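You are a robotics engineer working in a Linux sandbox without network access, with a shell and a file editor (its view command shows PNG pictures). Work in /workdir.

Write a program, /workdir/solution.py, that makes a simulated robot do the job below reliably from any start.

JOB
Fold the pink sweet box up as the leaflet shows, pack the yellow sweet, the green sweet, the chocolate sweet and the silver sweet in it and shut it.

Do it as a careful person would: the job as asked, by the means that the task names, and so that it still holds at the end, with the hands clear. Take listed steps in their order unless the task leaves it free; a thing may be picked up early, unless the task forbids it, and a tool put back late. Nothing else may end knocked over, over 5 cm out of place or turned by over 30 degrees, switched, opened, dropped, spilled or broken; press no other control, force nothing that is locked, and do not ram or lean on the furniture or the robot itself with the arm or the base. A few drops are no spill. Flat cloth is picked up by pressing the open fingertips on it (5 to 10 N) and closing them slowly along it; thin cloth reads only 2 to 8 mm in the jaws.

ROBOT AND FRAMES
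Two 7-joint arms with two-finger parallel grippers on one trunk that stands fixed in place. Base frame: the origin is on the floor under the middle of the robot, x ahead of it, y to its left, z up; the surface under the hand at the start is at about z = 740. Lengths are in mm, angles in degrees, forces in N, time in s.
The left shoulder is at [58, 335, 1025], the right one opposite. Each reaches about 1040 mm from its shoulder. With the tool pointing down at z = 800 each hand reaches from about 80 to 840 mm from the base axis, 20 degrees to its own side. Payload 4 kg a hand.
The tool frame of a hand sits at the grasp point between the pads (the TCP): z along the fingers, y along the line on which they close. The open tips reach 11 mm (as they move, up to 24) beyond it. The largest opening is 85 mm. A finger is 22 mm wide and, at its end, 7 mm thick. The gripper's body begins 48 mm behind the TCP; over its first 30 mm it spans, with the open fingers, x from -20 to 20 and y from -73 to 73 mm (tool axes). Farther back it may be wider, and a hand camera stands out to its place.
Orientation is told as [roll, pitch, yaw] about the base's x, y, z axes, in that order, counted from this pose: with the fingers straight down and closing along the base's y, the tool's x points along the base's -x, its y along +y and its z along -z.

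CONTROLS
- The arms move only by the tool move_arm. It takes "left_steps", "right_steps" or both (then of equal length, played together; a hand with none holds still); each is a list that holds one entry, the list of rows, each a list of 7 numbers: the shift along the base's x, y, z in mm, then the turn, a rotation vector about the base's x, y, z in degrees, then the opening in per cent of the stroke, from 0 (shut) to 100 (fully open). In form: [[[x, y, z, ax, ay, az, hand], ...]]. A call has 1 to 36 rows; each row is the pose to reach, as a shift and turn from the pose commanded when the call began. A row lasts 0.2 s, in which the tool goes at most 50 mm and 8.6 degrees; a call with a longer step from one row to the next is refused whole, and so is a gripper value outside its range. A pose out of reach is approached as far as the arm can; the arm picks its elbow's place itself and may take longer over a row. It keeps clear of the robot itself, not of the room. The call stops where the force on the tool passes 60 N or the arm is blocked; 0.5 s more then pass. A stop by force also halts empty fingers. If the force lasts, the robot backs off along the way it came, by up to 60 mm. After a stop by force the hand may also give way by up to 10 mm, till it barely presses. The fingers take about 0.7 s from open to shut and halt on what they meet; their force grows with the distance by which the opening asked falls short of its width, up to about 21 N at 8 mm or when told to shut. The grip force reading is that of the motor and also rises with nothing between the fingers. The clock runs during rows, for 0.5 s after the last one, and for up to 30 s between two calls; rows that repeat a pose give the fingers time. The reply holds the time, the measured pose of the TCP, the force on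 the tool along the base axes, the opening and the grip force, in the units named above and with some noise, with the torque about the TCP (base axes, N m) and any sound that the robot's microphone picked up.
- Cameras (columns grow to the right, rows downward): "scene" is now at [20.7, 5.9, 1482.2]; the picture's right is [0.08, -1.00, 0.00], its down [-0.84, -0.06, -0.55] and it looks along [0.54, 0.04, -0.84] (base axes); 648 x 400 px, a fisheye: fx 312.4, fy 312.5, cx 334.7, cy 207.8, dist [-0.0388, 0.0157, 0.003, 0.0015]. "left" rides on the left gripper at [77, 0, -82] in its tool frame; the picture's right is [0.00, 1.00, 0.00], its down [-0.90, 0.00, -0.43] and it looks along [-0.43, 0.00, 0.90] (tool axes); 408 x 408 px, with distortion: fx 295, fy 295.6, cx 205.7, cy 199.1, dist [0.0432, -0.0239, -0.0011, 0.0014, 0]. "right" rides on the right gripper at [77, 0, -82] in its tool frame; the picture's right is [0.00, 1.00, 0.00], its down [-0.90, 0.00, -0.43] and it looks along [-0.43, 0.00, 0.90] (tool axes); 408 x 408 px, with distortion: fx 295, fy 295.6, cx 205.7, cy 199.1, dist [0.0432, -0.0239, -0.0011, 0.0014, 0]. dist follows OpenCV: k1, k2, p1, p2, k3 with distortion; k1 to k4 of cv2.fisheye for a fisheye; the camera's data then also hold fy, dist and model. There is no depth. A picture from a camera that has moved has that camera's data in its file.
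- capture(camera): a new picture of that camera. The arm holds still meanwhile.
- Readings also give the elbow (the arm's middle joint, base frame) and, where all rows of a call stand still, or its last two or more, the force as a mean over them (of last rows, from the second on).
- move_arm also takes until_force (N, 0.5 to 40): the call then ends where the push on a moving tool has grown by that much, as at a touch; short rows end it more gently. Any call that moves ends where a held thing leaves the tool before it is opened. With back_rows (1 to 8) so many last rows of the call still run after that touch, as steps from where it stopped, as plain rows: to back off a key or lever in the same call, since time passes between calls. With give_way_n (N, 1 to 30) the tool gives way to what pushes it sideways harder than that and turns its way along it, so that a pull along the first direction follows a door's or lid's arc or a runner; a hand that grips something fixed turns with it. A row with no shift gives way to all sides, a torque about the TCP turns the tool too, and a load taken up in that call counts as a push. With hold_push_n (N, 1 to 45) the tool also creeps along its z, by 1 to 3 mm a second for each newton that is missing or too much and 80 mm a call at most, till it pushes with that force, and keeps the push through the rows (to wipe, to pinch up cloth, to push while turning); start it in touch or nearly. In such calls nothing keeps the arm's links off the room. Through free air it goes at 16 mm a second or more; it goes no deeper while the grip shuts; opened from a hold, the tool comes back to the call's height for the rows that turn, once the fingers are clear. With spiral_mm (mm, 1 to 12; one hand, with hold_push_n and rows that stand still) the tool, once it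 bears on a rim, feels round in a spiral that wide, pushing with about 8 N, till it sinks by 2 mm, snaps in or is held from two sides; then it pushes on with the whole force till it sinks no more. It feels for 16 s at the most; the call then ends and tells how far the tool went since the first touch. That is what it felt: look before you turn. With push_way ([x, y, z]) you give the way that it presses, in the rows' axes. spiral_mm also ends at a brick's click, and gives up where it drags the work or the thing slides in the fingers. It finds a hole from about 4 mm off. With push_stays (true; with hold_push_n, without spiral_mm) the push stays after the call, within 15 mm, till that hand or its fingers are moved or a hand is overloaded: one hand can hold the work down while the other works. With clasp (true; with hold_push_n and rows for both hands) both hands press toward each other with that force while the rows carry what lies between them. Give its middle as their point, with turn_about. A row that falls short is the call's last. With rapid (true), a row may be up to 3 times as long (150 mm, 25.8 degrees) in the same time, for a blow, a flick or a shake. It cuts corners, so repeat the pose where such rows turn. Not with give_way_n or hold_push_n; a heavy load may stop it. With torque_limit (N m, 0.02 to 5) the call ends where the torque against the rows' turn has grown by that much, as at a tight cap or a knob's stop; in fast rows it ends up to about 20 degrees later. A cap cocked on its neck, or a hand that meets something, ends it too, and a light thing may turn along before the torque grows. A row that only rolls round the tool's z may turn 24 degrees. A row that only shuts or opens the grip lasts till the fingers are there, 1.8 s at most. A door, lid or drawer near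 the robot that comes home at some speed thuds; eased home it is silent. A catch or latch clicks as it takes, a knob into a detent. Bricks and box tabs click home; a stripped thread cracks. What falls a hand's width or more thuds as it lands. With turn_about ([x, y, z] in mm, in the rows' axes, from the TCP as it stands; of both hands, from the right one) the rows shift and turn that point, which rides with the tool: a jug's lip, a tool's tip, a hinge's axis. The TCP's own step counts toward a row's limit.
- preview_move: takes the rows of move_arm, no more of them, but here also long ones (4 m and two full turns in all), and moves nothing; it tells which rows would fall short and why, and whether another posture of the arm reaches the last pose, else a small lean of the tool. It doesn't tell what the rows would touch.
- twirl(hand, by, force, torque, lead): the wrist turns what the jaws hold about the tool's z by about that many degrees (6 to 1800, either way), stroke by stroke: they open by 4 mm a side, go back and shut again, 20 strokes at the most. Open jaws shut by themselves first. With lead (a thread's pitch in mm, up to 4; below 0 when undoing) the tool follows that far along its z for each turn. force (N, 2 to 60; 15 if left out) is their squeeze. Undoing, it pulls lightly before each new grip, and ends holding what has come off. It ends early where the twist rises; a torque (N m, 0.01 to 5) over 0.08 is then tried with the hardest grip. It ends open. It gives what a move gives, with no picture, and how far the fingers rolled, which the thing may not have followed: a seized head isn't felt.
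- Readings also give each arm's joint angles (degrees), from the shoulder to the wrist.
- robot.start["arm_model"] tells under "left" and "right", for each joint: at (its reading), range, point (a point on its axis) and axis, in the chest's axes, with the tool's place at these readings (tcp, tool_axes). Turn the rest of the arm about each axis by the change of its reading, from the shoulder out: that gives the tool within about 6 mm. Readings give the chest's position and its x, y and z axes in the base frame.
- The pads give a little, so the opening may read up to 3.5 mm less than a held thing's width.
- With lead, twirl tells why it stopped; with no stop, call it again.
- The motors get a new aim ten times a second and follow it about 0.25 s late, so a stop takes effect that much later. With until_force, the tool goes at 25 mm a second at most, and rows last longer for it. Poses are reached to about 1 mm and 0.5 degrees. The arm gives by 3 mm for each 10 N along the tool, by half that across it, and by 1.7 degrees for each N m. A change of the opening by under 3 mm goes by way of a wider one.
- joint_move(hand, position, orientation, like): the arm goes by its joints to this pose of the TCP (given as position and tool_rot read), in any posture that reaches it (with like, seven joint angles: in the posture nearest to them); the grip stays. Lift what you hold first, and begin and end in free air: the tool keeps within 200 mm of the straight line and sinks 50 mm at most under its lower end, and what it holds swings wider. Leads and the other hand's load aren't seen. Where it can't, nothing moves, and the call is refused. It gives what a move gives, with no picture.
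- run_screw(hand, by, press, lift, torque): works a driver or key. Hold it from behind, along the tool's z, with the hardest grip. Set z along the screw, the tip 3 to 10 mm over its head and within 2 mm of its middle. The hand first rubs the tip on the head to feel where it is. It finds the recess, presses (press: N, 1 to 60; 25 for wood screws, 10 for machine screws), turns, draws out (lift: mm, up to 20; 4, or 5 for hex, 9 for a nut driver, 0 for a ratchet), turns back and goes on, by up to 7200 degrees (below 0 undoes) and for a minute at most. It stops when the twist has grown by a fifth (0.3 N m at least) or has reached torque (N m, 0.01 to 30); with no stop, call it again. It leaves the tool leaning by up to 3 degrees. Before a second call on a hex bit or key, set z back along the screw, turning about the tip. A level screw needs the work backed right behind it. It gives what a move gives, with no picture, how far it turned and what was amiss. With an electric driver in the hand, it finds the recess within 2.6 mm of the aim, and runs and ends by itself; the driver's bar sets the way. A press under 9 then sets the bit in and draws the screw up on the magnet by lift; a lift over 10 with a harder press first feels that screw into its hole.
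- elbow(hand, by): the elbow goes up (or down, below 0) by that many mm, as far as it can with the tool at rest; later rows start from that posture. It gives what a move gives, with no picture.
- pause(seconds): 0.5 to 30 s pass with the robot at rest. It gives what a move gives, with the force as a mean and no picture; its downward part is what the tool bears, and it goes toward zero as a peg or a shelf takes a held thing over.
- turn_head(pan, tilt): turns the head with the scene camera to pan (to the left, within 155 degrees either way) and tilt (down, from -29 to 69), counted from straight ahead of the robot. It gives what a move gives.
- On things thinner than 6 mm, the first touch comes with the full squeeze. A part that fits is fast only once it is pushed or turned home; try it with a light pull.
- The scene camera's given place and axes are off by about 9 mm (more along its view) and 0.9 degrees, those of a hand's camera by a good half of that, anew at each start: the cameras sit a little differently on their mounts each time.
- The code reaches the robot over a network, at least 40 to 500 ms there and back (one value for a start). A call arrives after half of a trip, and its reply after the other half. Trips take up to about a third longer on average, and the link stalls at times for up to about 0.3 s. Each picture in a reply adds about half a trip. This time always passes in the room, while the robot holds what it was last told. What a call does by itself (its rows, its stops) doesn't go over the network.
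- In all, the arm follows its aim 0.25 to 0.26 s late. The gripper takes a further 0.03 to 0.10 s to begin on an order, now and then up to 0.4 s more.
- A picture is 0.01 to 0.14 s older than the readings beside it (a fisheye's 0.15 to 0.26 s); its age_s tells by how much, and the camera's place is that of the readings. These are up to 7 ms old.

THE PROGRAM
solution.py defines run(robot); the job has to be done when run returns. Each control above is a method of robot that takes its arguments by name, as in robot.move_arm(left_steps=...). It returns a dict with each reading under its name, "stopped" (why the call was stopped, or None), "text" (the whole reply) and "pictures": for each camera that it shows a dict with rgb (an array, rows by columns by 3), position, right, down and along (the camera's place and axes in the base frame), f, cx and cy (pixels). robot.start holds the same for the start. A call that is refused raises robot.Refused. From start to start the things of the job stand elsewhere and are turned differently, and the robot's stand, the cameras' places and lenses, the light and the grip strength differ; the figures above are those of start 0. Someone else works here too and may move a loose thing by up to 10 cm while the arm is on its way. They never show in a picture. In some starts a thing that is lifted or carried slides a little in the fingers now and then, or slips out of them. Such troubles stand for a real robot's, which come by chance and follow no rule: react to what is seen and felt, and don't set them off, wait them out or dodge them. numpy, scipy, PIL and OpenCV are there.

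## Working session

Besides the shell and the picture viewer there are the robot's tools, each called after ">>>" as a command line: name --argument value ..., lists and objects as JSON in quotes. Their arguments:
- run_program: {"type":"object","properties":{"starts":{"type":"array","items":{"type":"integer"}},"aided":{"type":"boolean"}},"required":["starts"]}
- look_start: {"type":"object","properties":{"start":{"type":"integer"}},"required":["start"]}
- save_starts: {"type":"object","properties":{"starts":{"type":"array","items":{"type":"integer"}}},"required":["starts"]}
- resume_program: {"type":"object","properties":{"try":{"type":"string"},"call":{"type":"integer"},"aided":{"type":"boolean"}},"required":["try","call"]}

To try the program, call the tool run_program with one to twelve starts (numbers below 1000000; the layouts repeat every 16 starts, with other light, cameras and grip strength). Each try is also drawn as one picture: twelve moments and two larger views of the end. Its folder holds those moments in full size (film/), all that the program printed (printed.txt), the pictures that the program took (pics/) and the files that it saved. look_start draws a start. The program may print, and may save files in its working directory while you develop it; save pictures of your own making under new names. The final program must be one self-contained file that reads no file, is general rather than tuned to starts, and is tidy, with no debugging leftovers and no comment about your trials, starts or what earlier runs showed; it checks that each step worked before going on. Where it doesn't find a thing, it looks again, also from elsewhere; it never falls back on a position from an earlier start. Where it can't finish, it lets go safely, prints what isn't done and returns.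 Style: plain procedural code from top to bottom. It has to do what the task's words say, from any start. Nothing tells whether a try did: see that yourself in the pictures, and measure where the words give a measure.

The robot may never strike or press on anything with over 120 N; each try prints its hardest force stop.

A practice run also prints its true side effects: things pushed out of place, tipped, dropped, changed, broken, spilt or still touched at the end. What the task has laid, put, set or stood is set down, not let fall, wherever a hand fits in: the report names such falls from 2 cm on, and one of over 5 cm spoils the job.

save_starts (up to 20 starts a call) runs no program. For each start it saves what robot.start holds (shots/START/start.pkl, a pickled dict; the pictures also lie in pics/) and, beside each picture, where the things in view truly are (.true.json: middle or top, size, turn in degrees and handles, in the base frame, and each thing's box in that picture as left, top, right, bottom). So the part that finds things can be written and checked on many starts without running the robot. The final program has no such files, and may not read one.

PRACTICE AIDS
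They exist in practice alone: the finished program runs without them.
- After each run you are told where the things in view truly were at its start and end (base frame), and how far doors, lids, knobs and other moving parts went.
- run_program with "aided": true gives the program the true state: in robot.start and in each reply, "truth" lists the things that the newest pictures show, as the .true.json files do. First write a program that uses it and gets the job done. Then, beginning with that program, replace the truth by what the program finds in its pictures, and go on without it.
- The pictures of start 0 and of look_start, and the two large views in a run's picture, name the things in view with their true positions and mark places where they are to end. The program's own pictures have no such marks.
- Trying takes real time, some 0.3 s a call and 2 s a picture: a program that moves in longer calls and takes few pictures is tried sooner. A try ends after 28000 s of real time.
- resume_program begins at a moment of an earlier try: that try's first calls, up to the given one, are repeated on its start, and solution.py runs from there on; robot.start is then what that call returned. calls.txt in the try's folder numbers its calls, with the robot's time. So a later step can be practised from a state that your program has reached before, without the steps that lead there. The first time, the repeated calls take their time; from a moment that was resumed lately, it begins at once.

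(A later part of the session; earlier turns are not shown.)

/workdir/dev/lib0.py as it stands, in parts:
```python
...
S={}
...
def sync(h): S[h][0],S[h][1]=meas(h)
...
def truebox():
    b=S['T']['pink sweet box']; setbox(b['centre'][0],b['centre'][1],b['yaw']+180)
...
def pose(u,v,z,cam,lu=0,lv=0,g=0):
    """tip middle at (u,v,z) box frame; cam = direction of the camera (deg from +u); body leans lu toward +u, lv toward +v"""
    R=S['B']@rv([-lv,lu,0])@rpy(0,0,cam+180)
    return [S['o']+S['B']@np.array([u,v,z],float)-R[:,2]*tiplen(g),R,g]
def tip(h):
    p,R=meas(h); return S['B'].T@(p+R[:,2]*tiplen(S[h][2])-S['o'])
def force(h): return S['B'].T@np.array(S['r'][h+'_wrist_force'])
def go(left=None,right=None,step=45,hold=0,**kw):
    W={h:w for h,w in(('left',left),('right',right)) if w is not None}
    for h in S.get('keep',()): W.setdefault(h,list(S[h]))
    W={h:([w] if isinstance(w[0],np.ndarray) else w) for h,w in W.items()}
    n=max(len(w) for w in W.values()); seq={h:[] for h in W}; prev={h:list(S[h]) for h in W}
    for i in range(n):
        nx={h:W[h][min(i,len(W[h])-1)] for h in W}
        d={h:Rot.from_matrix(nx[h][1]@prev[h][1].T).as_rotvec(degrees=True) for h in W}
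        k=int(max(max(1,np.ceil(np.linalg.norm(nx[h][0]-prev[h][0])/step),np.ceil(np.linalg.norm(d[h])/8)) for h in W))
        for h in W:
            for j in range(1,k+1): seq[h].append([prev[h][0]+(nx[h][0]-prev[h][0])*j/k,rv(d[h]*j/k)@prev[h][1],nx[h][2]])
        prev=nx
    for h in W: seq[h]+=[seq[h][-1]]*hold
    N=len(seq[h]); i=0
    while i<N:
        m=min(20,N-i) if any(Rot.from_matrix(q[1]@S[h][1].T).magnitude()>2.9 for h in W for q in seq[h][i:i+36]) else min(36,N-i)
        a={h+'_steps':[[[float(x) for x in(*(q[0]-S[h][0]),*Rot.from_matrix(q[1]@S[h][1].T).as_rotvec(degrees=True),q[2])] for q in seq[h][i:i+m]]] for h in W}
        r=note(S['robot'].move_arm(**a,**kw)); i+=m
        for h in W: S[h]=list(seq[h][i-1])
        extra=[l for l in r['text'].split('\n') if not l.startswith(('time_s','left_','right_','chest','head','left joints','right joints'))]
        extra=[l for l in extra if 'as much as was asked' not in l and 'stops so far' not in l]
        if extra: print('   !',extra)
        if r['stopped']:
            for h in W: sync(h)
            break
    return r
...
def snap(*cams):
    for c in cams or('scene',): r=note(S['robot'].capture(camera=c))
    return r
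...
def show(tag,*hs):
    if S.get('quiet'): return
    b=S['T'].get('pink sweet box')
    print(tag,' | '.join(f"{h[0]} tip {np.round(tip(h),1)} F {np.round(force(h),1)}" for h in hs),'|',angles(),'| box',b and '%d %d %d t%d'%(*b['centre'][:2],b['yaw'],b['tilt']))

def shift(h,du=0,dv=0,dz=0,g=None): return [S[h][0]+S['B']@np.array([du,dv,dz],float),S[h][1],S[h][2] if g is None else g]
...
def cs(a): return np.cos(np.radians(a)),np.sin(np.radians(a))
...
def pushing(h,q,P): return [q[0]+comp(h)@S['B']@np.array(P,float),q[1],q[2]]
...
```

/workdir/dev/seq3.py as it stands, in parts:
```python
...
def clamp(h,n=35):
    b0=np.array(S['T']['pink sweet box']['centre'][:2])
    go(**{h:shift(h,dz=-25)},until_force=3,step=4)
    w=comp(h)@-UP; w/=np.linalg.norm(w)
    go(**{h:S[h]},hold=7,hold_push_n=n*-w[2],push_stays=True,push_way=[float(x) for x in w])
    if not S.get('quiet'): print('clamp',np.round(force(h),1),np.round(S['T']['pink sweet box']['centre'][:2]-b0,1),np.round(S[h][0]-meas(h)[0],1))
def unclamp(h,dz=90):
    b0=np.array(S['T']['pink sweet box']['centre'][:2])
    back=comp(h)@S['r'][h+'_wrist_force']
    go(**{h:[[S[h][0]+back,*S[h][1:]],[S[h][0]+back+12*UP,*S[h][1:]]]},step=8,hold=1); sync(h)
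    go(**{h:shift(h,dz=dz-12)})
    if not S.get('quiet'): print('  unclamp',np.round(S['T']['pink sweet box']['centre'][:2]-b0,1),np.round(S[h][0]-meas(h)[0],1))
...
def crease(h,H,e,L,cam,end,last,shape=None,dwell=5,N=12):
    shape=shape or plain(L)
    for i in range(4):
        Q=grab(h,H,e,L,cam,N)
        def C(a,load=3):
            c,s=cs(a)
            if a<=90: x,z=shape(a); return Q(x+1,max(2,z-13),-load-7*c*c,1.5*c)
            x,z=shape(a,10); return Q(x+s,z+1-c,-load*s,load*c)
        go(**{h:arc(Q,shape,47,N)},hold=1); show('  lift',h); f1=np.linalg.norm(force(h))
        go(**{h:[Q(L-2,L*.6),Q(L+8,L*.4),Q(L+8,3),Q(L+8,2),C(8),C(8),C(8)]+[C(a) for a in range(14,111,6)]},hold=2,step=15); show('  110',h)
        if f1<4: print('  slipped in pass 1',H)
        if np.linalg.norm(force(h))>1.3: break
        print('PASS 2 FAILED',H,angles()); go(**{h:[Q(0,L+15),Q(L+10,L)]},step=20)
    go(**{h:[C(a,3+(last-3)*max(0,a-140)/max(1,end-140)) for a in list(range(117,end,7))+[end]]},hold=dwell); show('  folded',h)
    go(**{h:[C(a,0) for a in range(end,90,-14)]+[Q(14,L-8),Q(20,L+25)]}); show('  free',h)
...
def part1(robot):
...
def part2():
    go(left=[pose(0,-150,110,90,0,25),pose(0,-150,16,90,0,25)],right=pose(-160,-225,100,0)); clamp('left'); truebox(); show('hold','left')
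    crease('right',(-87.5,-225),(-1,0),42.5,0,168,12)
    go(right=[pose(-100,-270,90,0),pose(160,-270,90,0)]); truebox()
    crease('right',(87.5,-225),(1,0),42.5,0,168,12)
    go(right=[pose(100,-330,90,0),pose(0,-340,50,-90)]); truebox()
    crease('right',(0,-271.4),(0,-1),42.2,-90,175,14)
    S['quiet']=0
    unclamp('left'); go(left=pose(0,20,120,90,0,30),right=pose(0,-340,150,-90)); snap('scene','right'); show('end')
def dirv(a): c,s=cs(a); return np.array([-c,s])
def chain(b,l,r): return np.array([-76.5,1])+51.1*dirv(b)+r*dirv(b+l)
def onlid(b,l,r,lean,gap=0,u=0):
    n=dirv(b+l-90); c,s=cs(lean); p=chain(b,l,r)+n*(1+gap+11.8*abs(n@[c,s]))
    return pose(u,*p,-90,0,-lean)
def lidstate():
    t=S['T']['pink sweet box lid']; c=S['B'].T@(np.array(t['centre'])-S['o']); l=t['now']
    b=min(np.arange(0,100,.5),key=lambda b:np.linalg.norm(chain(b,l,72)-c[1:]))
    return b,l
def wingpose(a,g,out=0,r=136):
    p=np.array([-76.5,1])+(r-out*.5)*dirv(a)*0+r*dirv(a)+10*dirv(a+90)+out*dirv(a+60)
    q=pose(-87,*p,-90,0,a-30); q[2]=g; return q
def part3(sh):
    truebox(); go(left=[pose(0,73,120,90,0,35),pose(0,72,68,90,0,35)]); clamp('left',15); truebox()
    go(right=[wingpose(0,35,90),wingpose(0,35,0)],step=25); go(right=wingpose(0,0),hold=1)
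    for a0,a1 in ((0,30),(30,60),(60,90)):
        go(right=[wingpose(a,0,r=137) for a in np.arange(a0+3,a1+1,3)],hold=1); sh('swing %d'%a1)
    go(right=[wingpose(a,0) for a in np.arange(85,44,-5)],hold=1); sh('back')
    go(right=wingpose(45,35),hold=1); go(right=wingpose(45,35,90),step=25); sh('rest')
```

```bash
cd /workdir
python3 - <<'E'
s=open('dev/seq3.py').read()
a=s.index("def part3")
s=s[:a]+'''def part3(sh):
    truebox(); go(left=[pose(45,-15,120,90,0,25),pose(45,-15,16,90,0,25)]); clamp('left',25); truebox()
    go(right=[wingpose(0,35,90),wingpose(0,35,0)],step=25); go(right=wingpose(0,0),hold=1)
    for a0,a1 in ((0,30),(30,60),(60,75)):
        go(right=[wingpose(a,0,r=137) for a in np.arange(a0+3,a1+1,3)],hold=1); sh('swing %d'%a1)
    go(right=[wingpose(a,0) for a in np.arange(70,34,-5)],hold=1); sh('back')
    go(right=wingpose(35,35),hold=1); go(right=wingpose(35,35,90),step=25); sh('rest')
'''
open('dev/seq3.py','w').write(s)
s=open('dev/lib0.py').read()
s=s.replace("""        if r['stopped']:
""","""        if r['stopped'] and 'left the tool' in r['text']:
            k=int(r['text'].split('stopped in row ')[1].split()[0]); i+=k-m
            for h in W: sync(h)
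            continue
        if r['stopped']:
""")
open('dev/lib0.py','w').write(s)
E
cat > dev/e1.py <<'E'
def run(robot):
    part1(robot); part2(); h='right'
    def sh(t): snap('scene'); S['quiet']=0; show(t+' b,l=%.0f %.0f'%lidstate(),h); S['quiet']=1
    part3(sh); unclamp('left'); truebox()
    go(left=[pose(0,75,120,90,0,20),pose(0,75,66,90,0,20)]); clamp('left',15); truebox(); print(tip('left'))
    b,l=lidstate()
    go(right=[pose(-87,-200,260,-90),pose(0,-320,160,-90,0,-55),onlid(b,l,125,60,25),onlid(b,l,125,60,0)],step=25)
    for b1,l1 in ((88,5),(88,40),(88,65),(88,72),(88,79)):
        r=go(right=[onlid(b+(b1-b)*k,l+(l1-l)*k,125,np.interp(b+(b1-b)*k+l+(l1-l)*k,[40,160],[60,20])) for k in np.linspace(0,1,9)[1:]],hold=2); b,l=b1,l1; sh('cmd %d %d'%(b,l))
        if force(h)[2]>8: snap('left','right'); return
    snap('left','right'); unclamp('left',15); go(left=shift('left',dv=60,dz=30)); sh('chute out')
    for b1,l1 in ((89,85),(90,90),(90,93),(90,96)):
        r=go(right=[onlid(b+(b1-b)*k,l+(l1-l)*k,125,20) for k in np.linspace(0,1,5)[1:]],hold=2); b,l=b1,l1; sh('cmd %d %d'%(b,l))
        if force(h)[2]>8: break
    snap('left','right')
    go(right=shift(h,dz=25),step=4); sh('up25')
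    go(right=shift(h,dz=100,dv=-80)); sh('up125'); snap('left','right')
E
cat dev/lib0.py dev/seq3.py dev/e1.py > solution.py
```

```text
(no output)
```

>>> run_program --starts '[13]' --aided true

```text
start 13: the program ran to its end; ended at 382 s after 162 calls; force stops 0; side effects: sweet box lid is still touched; picture: runs/046_start13/film.png
truly, at the start (base frame, mm): pink sweet box middle [472.0, -126.0, 741.0], turned -178.0 degrees; yellow sweet middle [540.0, 282.0, 753.0], turned -133.0 degrees; pink sweet box inside top [472.0, -127.0, 743.0], turned -178.0 degrees; green sweet middle [490.0, 228.0, 753.0], turned -133.0 degrees; chocolate sweet middle [594.0, 232.0, 753.0], turned -133.0 degrees; silver sweet middle [544.0, 178.0, 752.0], turned -133.0 degrees; pink sweet box left side middle [589.0, -121.0, 741.0], turned to 0.0 degrees (shut 90.0, open 0.0); pink sweet box left front ear middle [585.0, -19.0, 741.0], turned to -0.0 degrees (shut 90.0, open 0.0); pink sweet box front wall middle [468.0, -24.0, 741.0], turned to -0.0 degrees (shut 90.0, open 0.0); sweets tray middle [542.0, 230.0, 746.0], turned -133.0 degrees; pink sweet box left back ear middle [593.0, -223.0, 741.0], turned to 0.0 degrees (shut 90.0, open 0.0); pink sweet box back wall middle [476.0, -228.0, 741.0], turned to -0.0 degrees (shut 90.0, open 0.0); pink sweet box wall top middle [467.0, 5.0, 741.0], turned to -0.0 degrees (shut 90.0, open 0.0); pink sweet box inner wall middle [466.0, 34.0, 741.0], turned to -0.0 degrees (shut 90.0, open 0.0); sweet box leaflet middle [797.0, -125.0, 873.0], turned -102.0 degrees; pink sweet box right side middle [355.0, -130.0, 741.0], turned to 0.0 degrees (shut 90.0, open 0.0)
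truly, at the end (base frame, mm): pink sweet box middle [472.0, -124.0, 741.0], turned -178.0 degrees; yellow sweet middle [540.0, 282.0, 753.0], turned -133.0 degrees; pink sweet box inside top [472.0, -125.0, 743.0], turned -178.0 degrees; green sweet middle [490.0, 228.0, 753.0], turned -133.0 degrees; chocolate sweet middle [594.0, 232.0, 753.0], turned -133.0 degrees; silver sweet middle [544.0, 178.0, 752.0], turned -133.0 degrees; pink sweet box lid flap middle [473.0, -135.0, 898.0], turned to 94.9 degrees (shut 90.0, open 0.0); pink sweet box lid middle [474.0, -188.0, 849.0], turned to 57.8 degrees (shut 90.0, open 0.0); pink sweet box wall top middle [469.0, -50.0, 793.0], turned to 84.0 degrees (shut 90.0, open 0.0); pink sweet box front wall middle [469.0, -47.0, 767.0], turned to 89.5 degrees (shut 90.0, open 0.0); pink sweet box left lid wing middle [559.0, -167.0, 842.0], turned to 93.9 degrees (shut 90.0, open 0.0); pink sweet box right lid wing middle [387.0, -173.0, 842.0], turned to 89.5 degrees (shut 90.0, open 0.0); pink sweet box back wall middle [475.0, -212.0, 764.0], turned to 62.2 degrees (shut 90.0, open 0.0); pink sweet box left back ear middle [538.0, -196.0, 767.0], turned to 87.7 degrees (shut 90.0, open 0.0); pink sweet box right back ear middle [412.0, -200.0, 767.0], turned to 87.7 degrees (shut 90.0, open 0.0); pink sweet box left side middle [564.0, -120.0, 767.0], turned to 89.5 degrees (shut 90.0, open 0.0)
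truly, parts that move: pink sweet box left side turns from 90 (shut) to 0 (open) degrees: 0 at the start, 0 to 161.6 on the way, 89.5 at the end; pink sweet box left front ear turns from 90 (shut) to 0 (open) degrees: -0 at the start, -78.8 to 147.7 on the way, 89.6 at the end; pink sweet box front wall turns from 90 (shut) to 0 (open) degrees: -0 at the start, -0 to 90 on the way, 89.5 at the end; pink sweet box left back ear turns from 90 (shut) to 0 (open) degrees: 0 at the start, -78.9 to 156.9 on the way, 87.7 at the end; pink sweet box back wall turns from 90 (shut) to 0 (open) degrees: -0 at the start, -0.2 to 90.5 on the way, 62.2 at the end; pink sweet box wall top turns from 90 (shut) to 0 (open) degrees: -0 at the start, -0 to 154.7 on the way, 84 at the end; pink sweet box inner wall turns from 90 (shut) to 0 (open) degrees: -0 at the start, -0 to 108.9 on the way, 95.1 at the end; pink sweet box right side turns from 90 (shut) to 0 (open) degrees: 0 at the start, 0 to 161.2 on the way, 89.5 at the end
   ! ['heard: click, click']
front done  | fw=90 iw=96 lbe=83 lfe=90 ls=90 rbe=79 rfe=90 rs=90 wt=84 | box 471 -125 -178 t0
  edge at 38.7 of 42.5 z 0.0 N 10.6 Fz 1.3 base -1.6 [  87.5 -225. ]
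  unclamp [0. 1.] [-0.7  0.  -0.5]
end  | lbe=83 lf=95 rbe=79 | box 471 -124 -178 t0
clamp [-0.6  0.2 25.1] [1. 0.] [ 0.4 -0.6  0.6]
swing 30 b,l=26 6 r tip [ -87.7 -189.7   77.4] F [ 0.6  2.4 -7.9] | bw=26 lbe=83 l=6 lf=95 rlw=89 | box 471 -125 -178 t0
swing 60 b,l=60 1 r tip [ -85.6 -135.2  125.6] F [-0.2 -1.4 -0.9] | bw=61 lf=95 rbe=87 rlw=90 | box 472 -126 -178 t0
swing 75 b,l=74 2 r tip [ -87.  -101.7  135.5] F [ 4.1 -0.7 -4.1] | bw=75 l=2 lf=95 rlw=90 | box 472 -125 -178 t0
back b,l=34 3 r tip [ -87.4 -182.5   88.3] F [-0.7 -1.1  1.4] | bw=34 lbe=84 l=3 lf=95 rlw=90 | box 472 -125 -178 t0
rest b,l=28 -0 r tip [ -85.  -173.2  178.8] F [ 0.2 -0.1 -0.3] | bw=28 lbe=83 rbe=82 rlw=90 | box 472 -125 -178 t0
[-1.9182803  75.98247181 53.43580294]
cmd 88 5 b,l=86 8 r tip [  0.8 -81.1 177.4] F [-0.8 -0.7 -0.4] | llw=94 l=8 lf=95 rlw=90 | box 472 -125 -178 t2
cmd 88 40 b,l=91 36 r tip [  2.3  -4.3 153.5] F [-0.3 -0.8  0.2] | llw=94 l=36 lf=95 rlw=90 | box 472 -125 -178 t2
cmd 88 65 b,l=90 62 r tip [  1.6  33.  111. ] F [-0.1 -1.   0.9] | llw=94 l=62 lf=95 rlw=90 | box 472 -125 -178 t1
cmd 88 72 b,l=90 69 r tip [ 1.9 40.1 96.6] F [-0.9 -1.3  1.6] | llw=94 l=69 lf=100 rlw=90 | box 472 -125 -178 t1
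cmd 88 79 b,l=90 77 r tip [ 2.5 44.  82.6] F [-0.2  0.7  1. ] | llw=94 l=77 lf=100 rlw=90 | box 472 -125 -178 t0
chute out b,l=90 77 r tip [ 2.5 43.9 82.6] F [-0.1 -0.8  1. ] | llw=94 l=77 lf=97 rlw=90 | box 472 -125 -178 t0
cmd 89 85 b,l=90 84 r tip [ 2.7 47.7 68.9] F [ 0.3 -0.4  0.3] | llw=94 l=84 lf=95 rlw=90 | box 472 -124 -178 t0
cmd 90 90 b,l=90 89 r tip [ 1.2 50.  57.8] F [-1.1  0.7  2.4] | llw=94 l=89 lf=95 rlw=90 | box 472 -123 -178 t0
cmd 90 93 b,l=90 92 r tip [ 1.7 50.  52.1] F [-0.8 -0.6  2.3] | llw=94 l=92 lf=95 rlw=90 | box 472 -123 -178 t0
cmd 90 96 b,l=90 92 r tip [ 1.7 50.  51.6] F [-3.3 -2.2 15.6] | llw=94 l=92 lf=95 rlw=90 | box 472 -123 -178 t0
up25 b,l=88 86 r tip [ 1.2 48.8 69.4] F [ 0.4 -0.3  0.5] | l=86 lf=95 rlw=90 | box 472 -123 -178 t0
up125 b,l=63 58 r tip [  2.9 -31.7 170.1] F [ 0.2 -1.  -0.9] | bw=62 l=58 lf=95 rlw=90 | box 472 -124 -178 t0
```

```bash
cd /workdir
python3 - <<'E'
s=open('dev/seq3.py').read()
s=s.replace("[C(a) for a in range(14,111,6)]","[C(a) for a in range(14,min(110,end)+1,6)]")
s=s.replace("42.2,-90,175,14)","42.2,-90,98,3)")
s+='''
def flappt(b,l,f,d): return chain(b,l,143.8)+d*dirv(b+l+f)
def touch(p,n,lean,gap=0,u=0,cam=90):
    c,s=cs(lean); x=np.array([c,-s]); k=np.clip(n@x*6,-1,1)
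    return pose(u,*(p+n*(1+gap)+11.8*k*x),cam,0,lean)
def onflap(b,l,f,d,gap=0,u=25): return touch(flappt(b,l,f,d),dirv(b+l+f-90),20,gap,u)
def toplid(b,l,r,lean,gap=0,u=0,cam=-90): return touch(chain(b,l,r),dirv(b+l-90),lean,gap,u,cam)
'''
open('dev/seq3.py','w').write(s)
E
cat > dev/e1.py <<'E'
def run(robot):
    part1(robot); part2(); h='right'
    def sh(t,*hs): snap('scene'); S['quiet']=0; show(t+' b,l=%.0f %.0f'%lidstate(),*(hs or [h])); S['quiet']=1
    part3(lambda t:0); unclamp('left'); snap('scene'); truebox()
    go(left=[pose(0,73,120,90,0,42),pose(0,73,68,90,0,42)]); clamp('left',15); truebox()
    b,l=lidstate()
    go(right=[pose(-87,-200,260,-90),pose(0,-320,160,-90,0,-55),toplid(b,l,115,-65,25),toplid(b,l,115,-65,0)],step=25)
    path=[(x,l) for x in np.arange(b,90,5)]+[(90,x) for x in np.arange(l,63,4)]+[(90,63)]
    go(right=[toplid(b,l,np.interp(b+l,[40,90],[115,105]),np.interp(b+l,[30,153],[-65,-20]),0,np.interp(b+l,[30,90],[0,-25])) for b,l in path],hold=1); sh('over')
    unclamp('left',13); go(left=[shift('left',dv=50),shift('left',dv=50,dz=80),onflap(90,63,50,20,25),onflap(90,63,52,20)],step=20,hold=1); sh('left on','left',h)
    go(right=[toplid(90,63,105,-20,25,-25),pose(0,-115,130,-90,0,-10),pose(0,-115,30,-90,0,-10)],step=25); sh('right off','left')
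    go(right=pose(0,-90,30,-90,0,0),step=5,hold=1); sh('backstop','left',h)
    l,f=63,52
    for l1,f1 in ((65,75),(68,100),(73,102),(78,100)):
        go(left=[onflap(90,l+(l1-l)*k,f+(f1-f)*k,20) for k in np.linspace(0,1,7)[1:]],hold=1); l,f=l1,f1; sh('cmd %d %d'%(l,f),'left',h)
    snap('left')
    go(left=[onflap(90,l,f,20,15),pose(25,95,110,90,0,20)],step=10); sh('left off')
    go(left=[toplid(90,72,128,15,20,0,90),toplid(90,78,128,15,0,0,90)],step=15); go(left=toplid(90,95,128,15,0,0,90),until_force=8,step=4); sh('pressed','left',h)
    go(right=[shift(h,dv=-20),shift(h,dv=-60,dz=120)],step=20); sh('right away','left')
    go(left=shift('left',dz=15),step=3); go(left=shift('left',dz=100,dv=60)); sh('free')
    for i in range(2): robot.pause(seconds=20); sh('wait')
    snap('left','right')
E
cat dev/lib0.py dev/seq3.py dev/e1.py > solution.py
```

```text
(no output)
```

>>> run_program --starts '[13]' --aided true

```text
start 13: the program ran to its end; ended at 424 s after 161 calls; force stops 0; side effects: none; picture: runs/047_start13/film.png
truly, at the start (base frame, mm): pink sweet box middle [472.0, -126.0, 741.0], turned -178.0 degrees; yellow sweet middle [540.0, 282.0, 753.0], turned -133.0 degrees; pink sweet box inside top [472.0, -127.0, 743.0], turned -178.0 degrees; green sweet middle [490.0, 228.0, 753.0], turned -133.0 degrees; chocolate sweet middle [594.0, 232.0, 753.0], turned -133.0 degrees; silver sweet middle [544.0, 178.0, 752.0], turned -133.0 degrees; pink sweet box left side middle [589.0, -121.0, 741.0], turned to 0.0 degrees (shut 90.0, open 0.0); pink sweet box left front ear middle [585.0, -19.0, 741.0], turned to -0.0 degrees (shut 90.0, open 0.0); pink sweet box front wall middle [468.0, -24.0, 741.0], turned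 to -0.0 degrees (shut 90.0, open 0.0); sweets tray middle [542.0, 230.0, 746.0], turned -133.0 degrees; pink sweet box left back ear middle [593.0, -223.0, 741.0], turned to 0.0 degrees (shut 90.0, open 0.0); pink sweet box back wall middle [476.0, -228.0, 741.0], turned to -0.0 degrees (shut 90.0, open 0.0); pink sweet box wall top middle [467.0, 5.0, 741.0], turned to -0.0 degrees (shut 90.0, open 0.0); pink sweet box inner wall middle [466.0, 34.0, 741.0], turned to -0.0 degrees (shut 90.0, open 0.0); sweet box leaflet middle [797.0, -125.0, 873.0], turned -102.0 degrees; pink sweet box right side middle [355.0, -130.0, 741.0], turned to 0.0 degrees (shut 90.0, open 0.0)
truly, at the end (base frame, mm): pink sweet box middle [471.0, -100.0, 741.0], turned -178.0 degrees; yellow sweet middle [540.0, 282.0, 753.0], turned -133.0 degrees; pink sweet box inside top [471.0, -102.0, 743.0], turned -178.0 degrees; green sweet middle [490.0, 228.0, 753.0], turned -133.0 degrees; chocolate sweet middle [594.0, 232.0, 753.0], turned -133.0 degrees; silver sweet middle [544.0, 178.0, 752.0], turned -133.0 degrees; pink sweet box lid flap middle [474.0, -196.0, 935.0], turned to 53.3 degrees (shut 90.0, open 0.0); pink sweet box lid middle [474.0, -212.0, 851.0], turned to 41.0 degrees (shut 90.0, open 0.0); pink sweet box wall top middle [469.0, -26.0, 793.0], turned to 85.2 degrees (shut 90.0, open 0.0); pink sweet box left lid wing middle [559.0, -190.0, 855.0], turned to 94.1 degrees (shut 90.0, open 0.0); pink sweet box right lid wing middle [387.0, -195.0, 855.0], turned to 90.3 degrees (shut 90.0, open 0.0); pink sweet box inner wall middle [469.0, -30.0, 768.0], turned to 93.9 degrees (shut 90.0, open 0.0); pink sweet box front wall middle [469.0, -23.0, 767.0], turned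 to 89.4 degrees (shut 90.0, open 0.0); pink sweet box back wall middle [474.0, -194.0, 761.0], turned to 48.1 degrees (shut 90.0, open 0.0); pink sweet box left back ear middle [537.0, -173.0, 768.0], turned to 86.1 degrees (shut 90.0, open 0.0); pink sweet box right back ear middle [410.0, -177.0, 768.0], turned to 86.1 degrees (shut 90.0, open 0.0)
truly, parts that move: pink sweet box left side turns from 90 (shut) to 0 (open) degrees: 0 at the start, 0 to 161.6 on the way, 88.9 at the end; pink sweet box left front ear turns from 90 (shut) to 0 (open) degrees: -0 at the start, -78.9 to 149.6 on the way, 90.6 at the end; pink sweet box front wall turns from 90 (shut) to 0 (open) degrees: -0 at the start, -0.1 to 90.5 on the way, 89.4 at the end; pink sweet box left back ear turns from 90 (shut) to 0 (open) degrees: 0 at the start, -78.8 to 153.5 on the way, 86.1 at the end; pink sweet box back wall turns from 90 (shut) to 0 (open) degrees: -0 at the start, -0.2 to 90.5 on the way, 48.1 at the end; pink sweet box wall top turns from 90 (shut) to 0 (open) degrees: -0 at the start, -0 to 154.7 on the way, 85.2 at the end; pink sweet box inner wall turns from 90 (shut) to 0 (open) degrees: -0 at the start, -0 to 108 on the way, 93.9 at the end; pink sweet box right side turns from 90 (shut) to 0 (open) degrees: 0 at the start, 0 to 161.2 on the way, 88.9 at the end
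  edge at 54.7 of 54.9 z 0.1 N 11.0 Fz 1.9 base -3.3 [  0.  127.6]
   ! ['heard: click, click']
front done  | fw=90 iw=96 lbe=81 lfe=90 ls=90 rbe=81 rfe=90 rs=90 wt=84 | box 471 -125 -178 t0
  unclamp [0. 0.] [ 0.2  0.3 -1.1]
end  | lbe=81 lf=53 rbe=81 | box 471 -125 -178 t0
clamp [ 0.2  1.6 25.6] [0. 0.] [ 0.3 -0.4  0.7]
  unclamp [0. 0.] [ 2.6 -3.1 -2.4]
clamp [ 0.1  4.6 15.4] [0. 0.] [-0.8 -3.6  4.6]
over b,l=90 64 r tip [-23.5   9.4  96.8] F [ 0.4 -0.2  1.2] | llw=94 l=64 lf=52 rlw=90 | box 470 -126 -178 t0
left on b,l=90 64 l tip [ 24.   75.  106.5] F [-0.1  0.1  0.7] | r tip [-23.6   9.2  96.4] F [-0.2  0.2 -0.1] | bw=90 llw=94 l=64 lf=52 rlw=90 | box 470 -124 -178 t0
right off b,l=90 64 l tip [ 23.8  75.1 106. ] F [-0.5  0.1  0.4] | bw=90 llw=94 l=64 lf=52 rlw=90 | box 470 -125 -178 t0
backstop b,l=90 64 l tip [ 23.8  75.2 106.1] F [0.3 0.9 1.1] | r tip [  1.8 -89.1  30.4] F [-0.1 -0.3  0.1] | bw=90 llw=94 l=64 lf=53 rlw=90 | box 470 -125 -178 t0
cmd 65 75 b,l=90 67 l tip [24.4 78.9 93.9] F [0.9 1.8 1.5] | r tip [  1.7 -89.6  30.6] F [-0.9 -1.6  0.4] | bw=90 llw=94 l=67 lf=65 rlw=90 | box 471 -125 -179 t0
cmd 68 100 b,l=89 71 l tip [25.  74.9 80.9] F [-0.9  3.5  1.9] | r tip [  2.  -90.1  30.6] F [ 0.1 -4.  -0.5] | bw=90 llw=94 l=71 lf=87 rlw=90 | box 471 -126 -179 t0
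cmd 73 102 b,l=89 73 l tip [25.5 76.6 71.7] F [0.6 4.6 5.6] | r tip [  2.  -90.1  30.6] F [-0.6 -2.7  0.2] | bw=90 llw=94 l=73 lf=88 rlw=90 | box 471 -126 -179 t0
cmd 78 100 b,l=89 73 l tip [25.3 79.6 60.6] F [0.4 5.2 4.3] | r tip [  2.  -90.1  30.6] F [-0.4 -3.7  1.2] | bw=90 llw=94 l=73 lf=90 rlw=90 | box 471 -126 -179 t0
left off b,l=78 47 r tip [  1.9 -89.2  30.5] F [-0.7  0.2  0.5] | bw=66 llw=94 l=47 lf=53 rlw=90 | box 471 -101 -178 t0
pressed b,l=72 58 l tip [-0.5 39.7 46.1] F [-0.3  0.7  0.9] | r tip [  2.  -89.6  30.4] F [-0.1 -0.8  0. ] | bw=59 llw=94 l=58 lf=83 rlw=90 | box 471 -100 -178 t0
right away b,l=69 61 l tip [-0.3 39.6 46. ] F [0.4 0.9 0.7] | bw=56 llw=94 l=61 lf=78 rlw=90 | box 471 -100 -178 t0
free b,l=60 41 r tip [   0.9 -148.9  151.6] F [ 0.1 -0.3  0. ] | bw=48 lbe=86 llw=94 l=41 lf=53 rbe=86 rlw=90 | box 471 -100 -178 t0
wait b,l=60 41 r tip [   0.9 -148.9  151.6] F [ 0.1 -0.3  0. ] | bw=48 lbe=86 llw=94 l=41 lf=53 rbe=86 rlw=90 | box 471 -100 -178 t0
wait b,l=60 41 r tip [   0.9 -148.9  151.6] F [ 0.1 -0.3  0. ] | bw=48 lbe=86 llw=94 l=41 lf=53 rbe=86 rlw=90 | box 471 -100 -178 t0
```

```bash
cd /workdir
cat >> dev/seq3.py <<'E'
def lip(p,lean=25,u=25): c,s=cs(lean); return pose(u,*(p+11.8*np.array([c,-s])),90,0,lean)
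def flapface(l,f,d,gap=0): return flappt(90,l,f,d)+dirv(l+f)*(1+gap)
E
python3 - <<'E'
s=open('dev/e1.py').read()
s=s.replace("onflap(90,63,50,20,25),onflap(90,63,52,20)","lip(flapface(64,52,28,25)),lip(flapface(64,54,28))")
a=s.index("    l,f=63,52"); b=s.index("    snap('left')\n")
s=s[:a]+'''    go(left=[pushing('left',lip(flapface(np.interp(f,[54,102],[64,68]),f,28)),np.r_[0,-dirv(66+f)*(f-50)/12]) for f in range(58,103,4)],right=[pushing(h,S[h],[0,k/3,0]) for k in range(1,13)],hold=1); sh('folded','left',h)
    for i in range(3):
        gap=tip('left')[1]-11.8*cs(25)[0]-(tip(h)[1]+11.8); print('gap',gap)
        if abs(gap-139.3)<.7: break
        go(left=shift('left',dv=139.3-gap),hold=2)
    sh('set','left',h)
    for i in range(4):
        go(left=shift('left',dz=-5,dv=.6),step=2.5,hold=1); sh('down','left',h)
        if force('left')[2]>4: break
'''+s[b:]
s=s.replace("go(left=[onflap(90,l,f,20,15),pose(25,95,110,90,0,20)],step=10)","go(left=[shift('left',dv=10,dz=4),pose(25,100,110,90,0,20)],step=5)")
open('dev/e1.py','w').write(s)
E
cat dev/lib0.py dev/seq3.py dev/e1.py > solution.py
```

```text
(no output)
```

>>> run_program --starts '[13]' --aided true

```text
start 13: the program ran to its end; ended at 438 s after 169 calls; force stops 0; side effects: none; picture: runs/048_start13/film.png
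truly, at the start (base frame, mm): pink sweet box middle [472.0, -126.0, 741.0], turned -178.0 degrees; yellow sweet middle [540.0, 282.0, 753.0], turned -133.0 degrees; pink sweet box inside top [472.0, -127.0, 743.0], turned -178.0 degrees; green sweet middle [490.0, 228.0, 753.0], turned -133.0 degrees; chocolate sweet middle [594.0, 232.0, 753.0], turned -133.0 degrees; silver sweet middle [544.0, 178.0, 752.0], turned -133.0 degrees; pink sweet box left side middle [589.0, -121.0, 741.0], turned to 0.0 degrees (shut 90.0, open 0.0); pink sweet box left front ear middle [585.0, -19.0, 741.0], turned to -0.0 degrees (shut 90.0, open 0.0); pink sweet box front wall middle [468.0, -24.0, 741.0], turned to -0.0 degrees (shut 90.0, open 0.0); sweets tray middle [542.0, 230.0, 746.0], turned -133.0 degrees; pink sweet box left back ear middle [593.0, -223.0, 741.0], turned to 0.0 degrees (shut 90.0, open 0.0); pink sweet box back wall middle [476.0, -228.0, 741.0], turned to -0.0 degrees (shut 90.0, open 0.0); pink sweet box wall top middle [467.0, 5.0, 741.0], turned to -0.0 degrees (shut 90.0, open 0.0); pink sweet box inner wall middle [466.0, 34.0, 741.0], turned to -0.0 degrees (shut 90.0, open 0.0); sweet box leaflet middle [797.0, -125.0, 873.0], turned -102.0 degrees; pink sweet box right side middle [355.0, -130.0, 741.0], turned to 0.0 degrees (shut 90.0, open 0.0)
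truly, at the end (base frame, mm): pink sweet box middle [467.0, -95.0, 741.0], turned -176.0 degrees; yellow sweet middle [540.0, 282.0, 753.0], turned -133.0 degrees; pink sweet box inside top [468.0, -96.0, 743.0], turned -176.0 degrees; green sweet middle [490.0, 228.0, 753.0], turned -133.0 degrees; chocolate sweet middle [594.0, 232.0, 753.0], turned -133.0 degrees; silver sweet middle [544.0, 178.0, 752.0], turned -133.0 degrees; pink sweet box lid flap middle [474.0, -188.0, 933.0], turned to 60.6 degrees (shut 90.0, open 0.0); pink sweet box lid middle [475.0, -206.0, 851.0], turned to 41.1 degrees (shut 90.0, open 0.0); pink sweet box wall top middle [462.0, -21.0, 793.0], turned to 85.3 degrees (shut 90.0, open 0.0); pink sweet box left lid wing middle [559.0, -180.0, 855.0], turned to 94.0 degrees (shut 90.0, open 0.0); pink sweet box right lid wing middle [387.0, -192.0, 855.0], turned to 89.7 degrees (shut 90.0, open 0.0); pink sweet box front wall middle [462.0, -18.0, 767.0], turned to 89.5 degrees (shut 90.0, open 0.0); pink sweet box back wall middle [474.0, -188.0, 761.0], turned to 48.3 degrees (shut 90.0, open 0.0); pink sweet box left side middle [559.0, -88.0, 767.0], turned to 89.0 degrees (shut 90.0, open 0.0); pink sweet box left back ear middle [536.0, -165.0, 768.0], turned to 86.1 degrees (shut 90.0, open 0.0); pink sweet box right back ear middle [409.0, -174.0, 768.0], turned to 86.1 degrees (shut 90.0, open 0.0)
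truly, parts that move: pink sweet box left side turns from 90 (shut) to 0 (open) degrees: 0 at the start, 0 to 161.6 on the way, 89 at the end; pink sweet box left front ear turns from 90 (shut) to 0 (open) degrees: -0 at the start, -78.9 to 150 on the way, 89.6 at the end; pink sweet box front wall turns from 90 (shut) to 0 (open) degrees: -0 at the start, -0.1 to 90.5 on the way, 89.5 at the end; pink sweet box left back ear turns from 90 (shut) to 0 (open) degrees: 0 at the start, -78.8 to 154.1 on the way, 86.1 at the end; pink sweet box back wall turns from 90 (shut) to 0 (open) degrees: -0 at the start, -0.2 to 90.5 on the way, 48.3 at the end; pink sweet box wall top turns from 90 (shut) to 0 (open) degrees: -0 at the start, -0 to 154.8 on the way, 85.3 at the end; pink sweet box inner wall turns from 90 (shut) to 0 (open) degrees: -0 at the start, -0 to 109.7 on the way, 93.9 at the end; pink sweet box right side turns from 90 (shut) to 0 (open) degrees: 0 at the start, 0 to 161.2 on the way, 89 at the end
ox 471 -123 -177 t0
clamp [-0.6  2.  26. ] [ 0. -1.] [ 0.6 -0.4  0.8]
  unclamp [0. 0.] [ 0.3 -2.3 -0.3]
clamp [ 0.3  3.6 14.8] [0. 0.] [ 1.4 -3.   3.9]
over b,l=90 62 r tip [-23.5  12.7 103.6] F [-0.8  0.1  0.3] | bw=90 llw=94 l=62 lf=55 rlw=90 | box 471 -128 -176 t0
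left on b,l=90 62 l tip [25.6 87.5 98.7] F [1.3 1.1 0.4] | r tip [-23.6  12.6 102.9] F [ 0.1 -0.   0. ] | bw=90 llw=94 l=62 lf=60 rlw=90 | box 471 -127 -177 t0
right off b,l=90 62 l tip [25.4 87.5 98.9] F [-0.6 -0.1  0. ] | bw=90 llw=94 l=62 lf=61 rlw=90 | box 471 -127 -177 t0
backstop b,l=91 60 l tip [25.7 87.8 99. ] F [0.2 0.9 1.8] | r tip [  2.3 -85.8  34.4] F [ 0.2 -1.4  1.3] | bw=90 llw=94 l=60 lf=68 rlw=90 | box 471 -124 -177 t0
folded b,l=92 66 l tip [23.9 71.1 73.4] F [0.8 2.6 0.9] | r tip [  2.  -84.6  34.4] F [ 0.3 -1.9  0. ] | bw=90 llw=94 l=66 lf=111 rlw=90 | box 469 -123 -176 t0
gap 133.21480961863375
gap 137.87991122318226
gap 139.98175775543234
set b,l=92 66 l tip [23.6 78.7 74.1] F [1.8 1.7 0.8] | r tip [  2.4 -83.7  34.5] F [-0.7 -0.9 -0.3] | bw=90 llw=94 l=66 lf=100 rlw=90 | box 469 -122 -176 t0
down b,l=92 68 l tip [25.2 79.  68.7] F [-0.   0.9  1.5] | r tip [  2.6 -83.8  34.5] F [ 0.1 -2.6 -0.2] | bw=90 llw=94 l=68 lf=101 rlw=90 | box 470 -121 -177 t0
down b,l=92 70 l tip [25.3 79.4 63.1] F [0.  1.7 0.3] | r tip [  2.4 -83.7  34.5] F [-0.6 -2.4  0.8] | bw=90 llw=94 l=70 lf=101 rlw=90 | box 470 -121 -177 t0
down b,l=92 72 l tip [24.9 80.7 58.3] F [0.8 2.5 0.9] | r tip [  2.4 -83.7  34.5] F [-0.2 -1.  -0.2] | bw=90 llw=94 l=72 lf=100 rlw=90 | box 470 -121 -177 t0
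down b,l=92 74 l tip [25.3 80.2 54.2] F [-1.5  2.2  3.9] | r tip [  2.5 -83.9  34.5] F [ 0.  -2.6 -0.3] | bw=90 llw=94 l=74 lf=101 rlw=90 | box 471 -122 -177 t0
left off b,l=80 47 r tip [  2.6 -83.4  34.6] F [-0.2 -0.6  1. ] | bw=65 llw=94 l=47 lf=61 rlw=90 | box 468 -96 -176 t0
pressed b,l=74 59 l tip [-0.1 39.5 45.2] F [1.6 1.6 1.5] | r tip [  2.4 -83.8  34.4] F [ 1.  -0.6  0.2] | bw=57 llw=94 l=59 lf=88 rlw=90 | box 468 -94 -176 t0
right away b,l=72 61 l tip [-0.4 39.3 45. ] F [0.3 0.7 1.5] | bw=55 llw=94 l=61 lf=86 rlw=90 | box 467 -94 -176 t0
free b,l=64 41 r tip [   0.8 -144.2  155.8] F [-0.4 -0.4  0.1] | bw=48 lbe=86 llw=94 l=41 lf=61 rlw=90 | box 467 -95 -176 t0
wait b,l=64 41 r tip [   0.8 -144.2  155.8] F [-0.4 -0.4  0.1] | bw=48 lbe=86 llw=94 l=41 lf=61 rlw=90 | box 467 -95 -176 t0
wait b,l=64 41 r tip [   0.8 -144.2  155.8] F [-0.4 -0.4  0.1] | bw=48 lbe=86 llw=94 l=41 lf=61 rlw=90 | box 467 -95 -176 t0
```

```bash
cd /workdir; head -12 runs/048_start13/printed.txt | cut -c1-200; python3 - <<'E'
s=open('dev/e1.py').read()
a=s.index("    for i in range(4):\n        go(left=shift('left',dz=-5"); b=s.index("    for i in range(2): robot.pause")
s=s[:a]+'''    go(left=shift('left',dz=-35,dv=1),step=3,until_force=4); sh('landed','left',h); print(S['r']['text'])
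    go(left=pushing('left',S['left'],[0,-2,-8]),step=3,hold=1); S['keep']=['left']; sh('anchored','left',h)
    go(right=shift(h,dv=-15),step=4); sh('backstop off','left')
    go(right=[pose(-25,-110,120,-90,0,-20),toplid(90,72,110,-20,25,-25),toplid(90,74,110,-20,3,-25)],step=30)
    go(right=toplid(90,80,110,-20,0,-25),step=3,hold=1); sh('in','left',h); S['keep']=[]
    go(left=[pushing('left',shift('left',dv=3),[0,2,12]),shift('left',dv=25,dz=20),shift('left',dv=80,dz=70)],step=10); sh('left off')
    go(right=toplid(90,100,110,-20,0,-25),until_force=8,step=4); sh('pressed')
    go(right=shift(h,dz=15),step=3); go(right=shift(h,dz=100,dv=-60)); sh('free')
'''+s[b:]
s=s.replace("    go(right=pose(0,-90,30,-90,0,0),step=5,hold=1)","    sync(h); go(right=pose(0,-90,30,-90,0,0),step=5,hold=1)")
s=s.replace("range(58,103,4)","range(58,95,4)").replace("range(1,13)","range(1,11)").replace("for i in range(3):\n        gap","for i in range(4):\n        gap").replace("dv=139.3-gap","dv=(139.8-gap)*.8").replace("abs(gap-139.3)<.7","abs(gap-139.8)<.8")
s=s.replace("    b,l=lidstate()\n","    print(S['r']['text']); b,l=lidstate()\n",1)
open('dev/e1.py','w').write(s)
E
cat dev/lib0.py dev/seq3.py dev/e1.py > solution.py
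```

```text
  edge at 49.3 of 51.0 z 0.2 N 11.5 Fz 1.1 base -2.8 [-91.5 -30. ]
  edge at 55.4 of 54.9 z 0.2 N 11.6 Fz 2.6 base -3.1 [  0.  127.6]
   ! ['stopped in row 22 (left hand): the held thing left the tool; the commanded pose is now the measured one']
   ! ['heard: click, click']
front done  | fw=90 iw=95 lbe=81 lfe=90 ls=90 rbe=81 rfe=90 rs=89 wt=84 | box 471 -123 -178 t0
  slipped in pass 1 (-87.5, -225)
  unclamp [0. 1.] [-1.6 -2.  -2.8]
end  | lbe=81 lf=55 rbe=81 | box 471 -123 -177 t0
clamp [-0.6  2.  26. ] [ 0. -1.] [ 0.6 -0.4  0.8]
  unclamp [0. 0.] [ 0.3 -2.3 -0.3]
clamp [ 0.3  3.6 14.8] [0. 0.] [ 1.4 -3.   3.9]
over b,l=90 62 r tip [-23.5  12.7 103.6] F [-0.8  0.1  0.3] | bw=90 llw=94 l=62 lf=55 rlw=90 | box 471 -128 -176 t0
```

>>> run_program --starts '[13]' --aided true

```text
start 13: the program ran to its end; ended at 432 s after 165 calls; force stops 0; side effects: sweet box flap is still touched; picture: runs/049_start13/film.png
truly, at the start (base frame, mm): pink sweet box middle [472.0, -126.0, 741.0], turned -178.0 degrees; yellow sweet middle [540.0, 282.0, 753.0], turned -133.0 degrees; pink sweet box inside top [472.0, -127.0, 743.0], turned -178.0 degrees; green sweet middle [490.0, 228.0, 753.0], turned -133.0 degrees; chocolate sweet middle [594.0, 232.0, 753.0], turned -133.0 degrees; silver sweet middle [544.0, 178.0, 752.0], turned -133.0 degrees; pink sweet box left side middle [589.0, -121.0, 741.0], turned to 0.0 degrees (shut 90.0, open 0.0); pink sweet box left front ear middle [585.0, -19.0, 741.0], turned to -0.0 degrees (shut 90.0, open 0.0); pink sweet box front wall middle [468.0, -24.0, 741.0], turned to -0.0 degrees (shut 90.0, open 0.0); sweets tray middle [542.0, 230.0, 746.0], turned -133.0 degrees; pink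 sweet box left back ear middle [593.0, -223.0, 741.0], turned to 0.0 degrees (shut 90.0, open 0.0); pink sweet box back wall middle [476.0, -228.0, 741.0], turned to -0.0 degrees (shut 90.0, open 0.0); pink sweet box wall top middle [467.0, 5.0, 741.0], turned to -0.0 degrees (shut 90.0, open 0.0); pink sweet box inner wall middle [466.0, 34.0, 741.0], turned to -0.0 degrees (shut 90.0, open 0.0); sweet box leaflet middle [797.0, -125.0, 873.0], turned -102.0 degrees; pink sweet box right side middle [355.0, -130.0, 741.0], turned to 0.0 degrees (shut 90.0, open 0.0)
truly, at the end (base frame, mm): pink sweet box middle [455.0, -149.0, 741.0], turned 173.0 degrees; yellow sweet middle [540.0, 282.0, 753.0], turned -133.0 degrees; pink sweet box inside top [455.0, -151.0, 743.0], turned 173.0 degrees; green sweet middle [490.0, 228.0, 753.0], turned -133.0 degrees; chocolate sweet middle [594.0, 232.0, 753.0], turned -133.0 degrees; silver sweet middle [544.0, 178.0, 752.0], turned -133.0 degrees; pink sweet box lid flap middle [456.0, -140.0, 916.0], turned to 19.0 degrees (shut 90.0, open 0.0); pink sweet box lid middle [449.0, -200.0, 847.0], turned to 56.7 degrees (shut 90.0, open 0.0); pink sweet box right lid wing middle [365.0, -172.0, 838.0], turned to 89.9 degrees (shut 90.0, open 0.0); pink sweet box wall top middle [464.0, -76.0, 793.0], turned to 85.8 degrees (shut 90.0, open 0.0); pink sweet box front wall middle [465.0, -73.0, 767.0], turned to 89.4 degrees (shut 90.0, open 0.0); pink sweet box right side middle [364.0, -138.0, 767.0], turned to 89.0 degrees (shut 90.0, open 0.0); pink sweet box back wall middle [445.0, -234.0, 766.0], turned to 70.0 degrees (shut 90.0, open 0.0); pink sweet box right back ear middle [384.0, -215.0, 767.0], turned to 88.1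 degrees (shut 90.0, open 0.0); pink sweet box left side middle [547.0, -160.0, 767.0], turned to 89.0 degrees (shut 90.0, open 0.0); sweets tray middle [542.0, 230.0, 746.0], turned -133.0 degrees
truly, parts that move: pink sweet box left side turns from 90 (shut) to 0 (open) degrees: 0 at the start, 0 to 161.6 on the way, 89 at the end; pink sweet box left front ear turns from 90 (shut) to 0 (open) degrees: -0 at the start, -78.9 to 147.4 on the way, 89.6 at the end; pink sweet box front wall turns from 90 (shut) to 0 (open) degrees: -0 at the start, -0.1 to 90.5 on the way, 89.4 at the end; pink sweet box left back ear turns from 90 (shut) to 0 (open) degrees: 0 at the start, -78.8 to 151.3 on the way, 81.8 at the end; pink sweet box back wall turns from 90 (shut) to 0 (open) degrees: -0 at the start, -0.2 to 90.2 on the way, 70 at the end; pink sweet box wall top turns from 90 (shut) to 0 (open) degrees: -0 at the start, -0 to 154.5 on the way, 85.8 at the end; pink sweet box inner wall turns from 90 (shut) to 0 (open) degrees: -0 at the start, -0 to 108.7 on the way, 93.3 at the end; pink sweet box right side turns from 90 (shut) to 0 (open) degrees: 0 at the start, 0 to 161.2 on the way, 89 at the end
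0]
right_mean force: [0.21, -0.03, 0.25]
right_moment: [-0.02, 0.03, -0.01]
right_gripper_width: 30.3
right_gripper_force: 0.1
right_joint angles: [23.4, 11.5, 16.7, 115.5, 2.1, 54.2, -95.8]
right_elbow: [140.4, -301.8, 1436.8]
left joints allow a turn about the tool's z of: [350.0, -130.0]
chest position: [-0.5, -0.0, 1024.7]
chest axes: [[1.0, 0.0, 0.0002], [0.0, 1.0, -0.0001], [-0.0002, 0.0001, 1.0]]
head pan, tilt: [-14.9, 51.9]
over b,l=90 62 r tip [-24.6   7.5  98.8] F [-0.5 -0.4  1.6] | llw=94 l=62 lf=53 rlw=90 | box 470 -127 -177 t0
left on b,l=90 62 l tip [26.1 87.8 98.8] F [-0.3  0.5 -0.1] | r tip [-24.6   7.1  98.7] F [-0.2 -0.2  0.3] | bw=90 llw=94 l=62 lf=58 rlw=90 | box 470 -127 -178 t0
right off b,l=90 62 l tip [25.9 87.9 99.1] F [-0.5  0.3  1. ] | bw=90 llw=94 l=62 lf=58 rlw=90 | box 470 -127 -178 t0
backstop b,l=90 62 l tip [25.9 87.9 99. ] F [-0.1 -0.1  0.9] | r tip [  2.  -90.5  31.8] F [-0.6  0.3  0.6] | bw=90 llw=94 l=62 lf=59 rlw=90 | box 470 -127 -178 t0
folded b,l=90 66 l tip [23.8 75.5 75.7] F [0.6 1.8 1.2] | r tip [  1.3 -89.1  31.7] F [-0.8 -2.   0.8] | bw=90 llw=94 l=66 lf=96 rlw=90 | box 469 -126 -178 t0
gap 142.0169267628761
gap 140.25740291086223
set b,l=90 66 l tip [23.7 73.7 75.7] F [0.7 2.6 1.9] | r tip [  1.3 -89.1  31.7] F [-1.  -2.9  0.8] | bw=90 llw=94 l=66 lf=98 rlw=90 | box 469 -126 -178 t0
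landed b,l=90 74 l tip [24.5 74.2 55.2] F [0.4 2.7 1.9] | r tip [  1.3 -89.4  31.6] F [-0.9 -2.7 -0.1] | bw=89 llw=94 l=74 lf=101 rlw=90 | box 469 -126 -178 t0
taken
anchored b,l=89 74 l tip [24.6 73.6 54.3] F [0.3 5.3 9.2] | r tip [  1.3 -89.6  31.6] F [ 0.6 -2.5  0.2] | bw=90 llw=94 l=74 lf=102 rlw=90 | box 469 -126 -178 t0
backstop off b,l=86 78 l tip [24.6 73.2 54.4] F [-0.8  3.1  8.4] | bw=86 llw=94 l=78 lf=97 rlw=90 | box 469 -126 -178 t0
in b,l=76 84 l tip [23.5 73.4 49.1] F [ 0.8  1.9 -0.7] | r tip [-23.6  41.8  77.9] F [-0.3 -1.4  1.6] | llw=94 l=84 lf=-5 rlw=90 | box 455 -149 173 t0
left off b,l=76 84 r tip [-23.4  41.9  77.6] F [-0.1  0.8  0.6] | llw=94 l=84 lf=14 rlw=90 | box 456 -149 173 t0
pressed b,l=76 90 r tip [-23.1  41.8  61.8] F [0.8 0.1 2.3] | llw=94 l=90 lf=8 rlw=90 | box 456 -149 173 t0
free b,l=58 57 r tip [-26.8 -18.4 176.2] F [-0.3  0.6 -0.1] | llw=94 l=57 lf=19 rlw=90 | box 455 -149 173 t0
wait b,l=58 57 r tip [-26.8 -18.4 176.2] F [-0.3  0.6 -0.1] | llw=94 l=57 lf=19 rlw=90 | box 455 -149 173 t0
wait b,l=58 57 r tip [-26.8 -18.4 176.2] F [-0.3  0.6 -0.1] | llw=94 l=57 lf=19 rlw=90 | box 455 -149 173 t0
```

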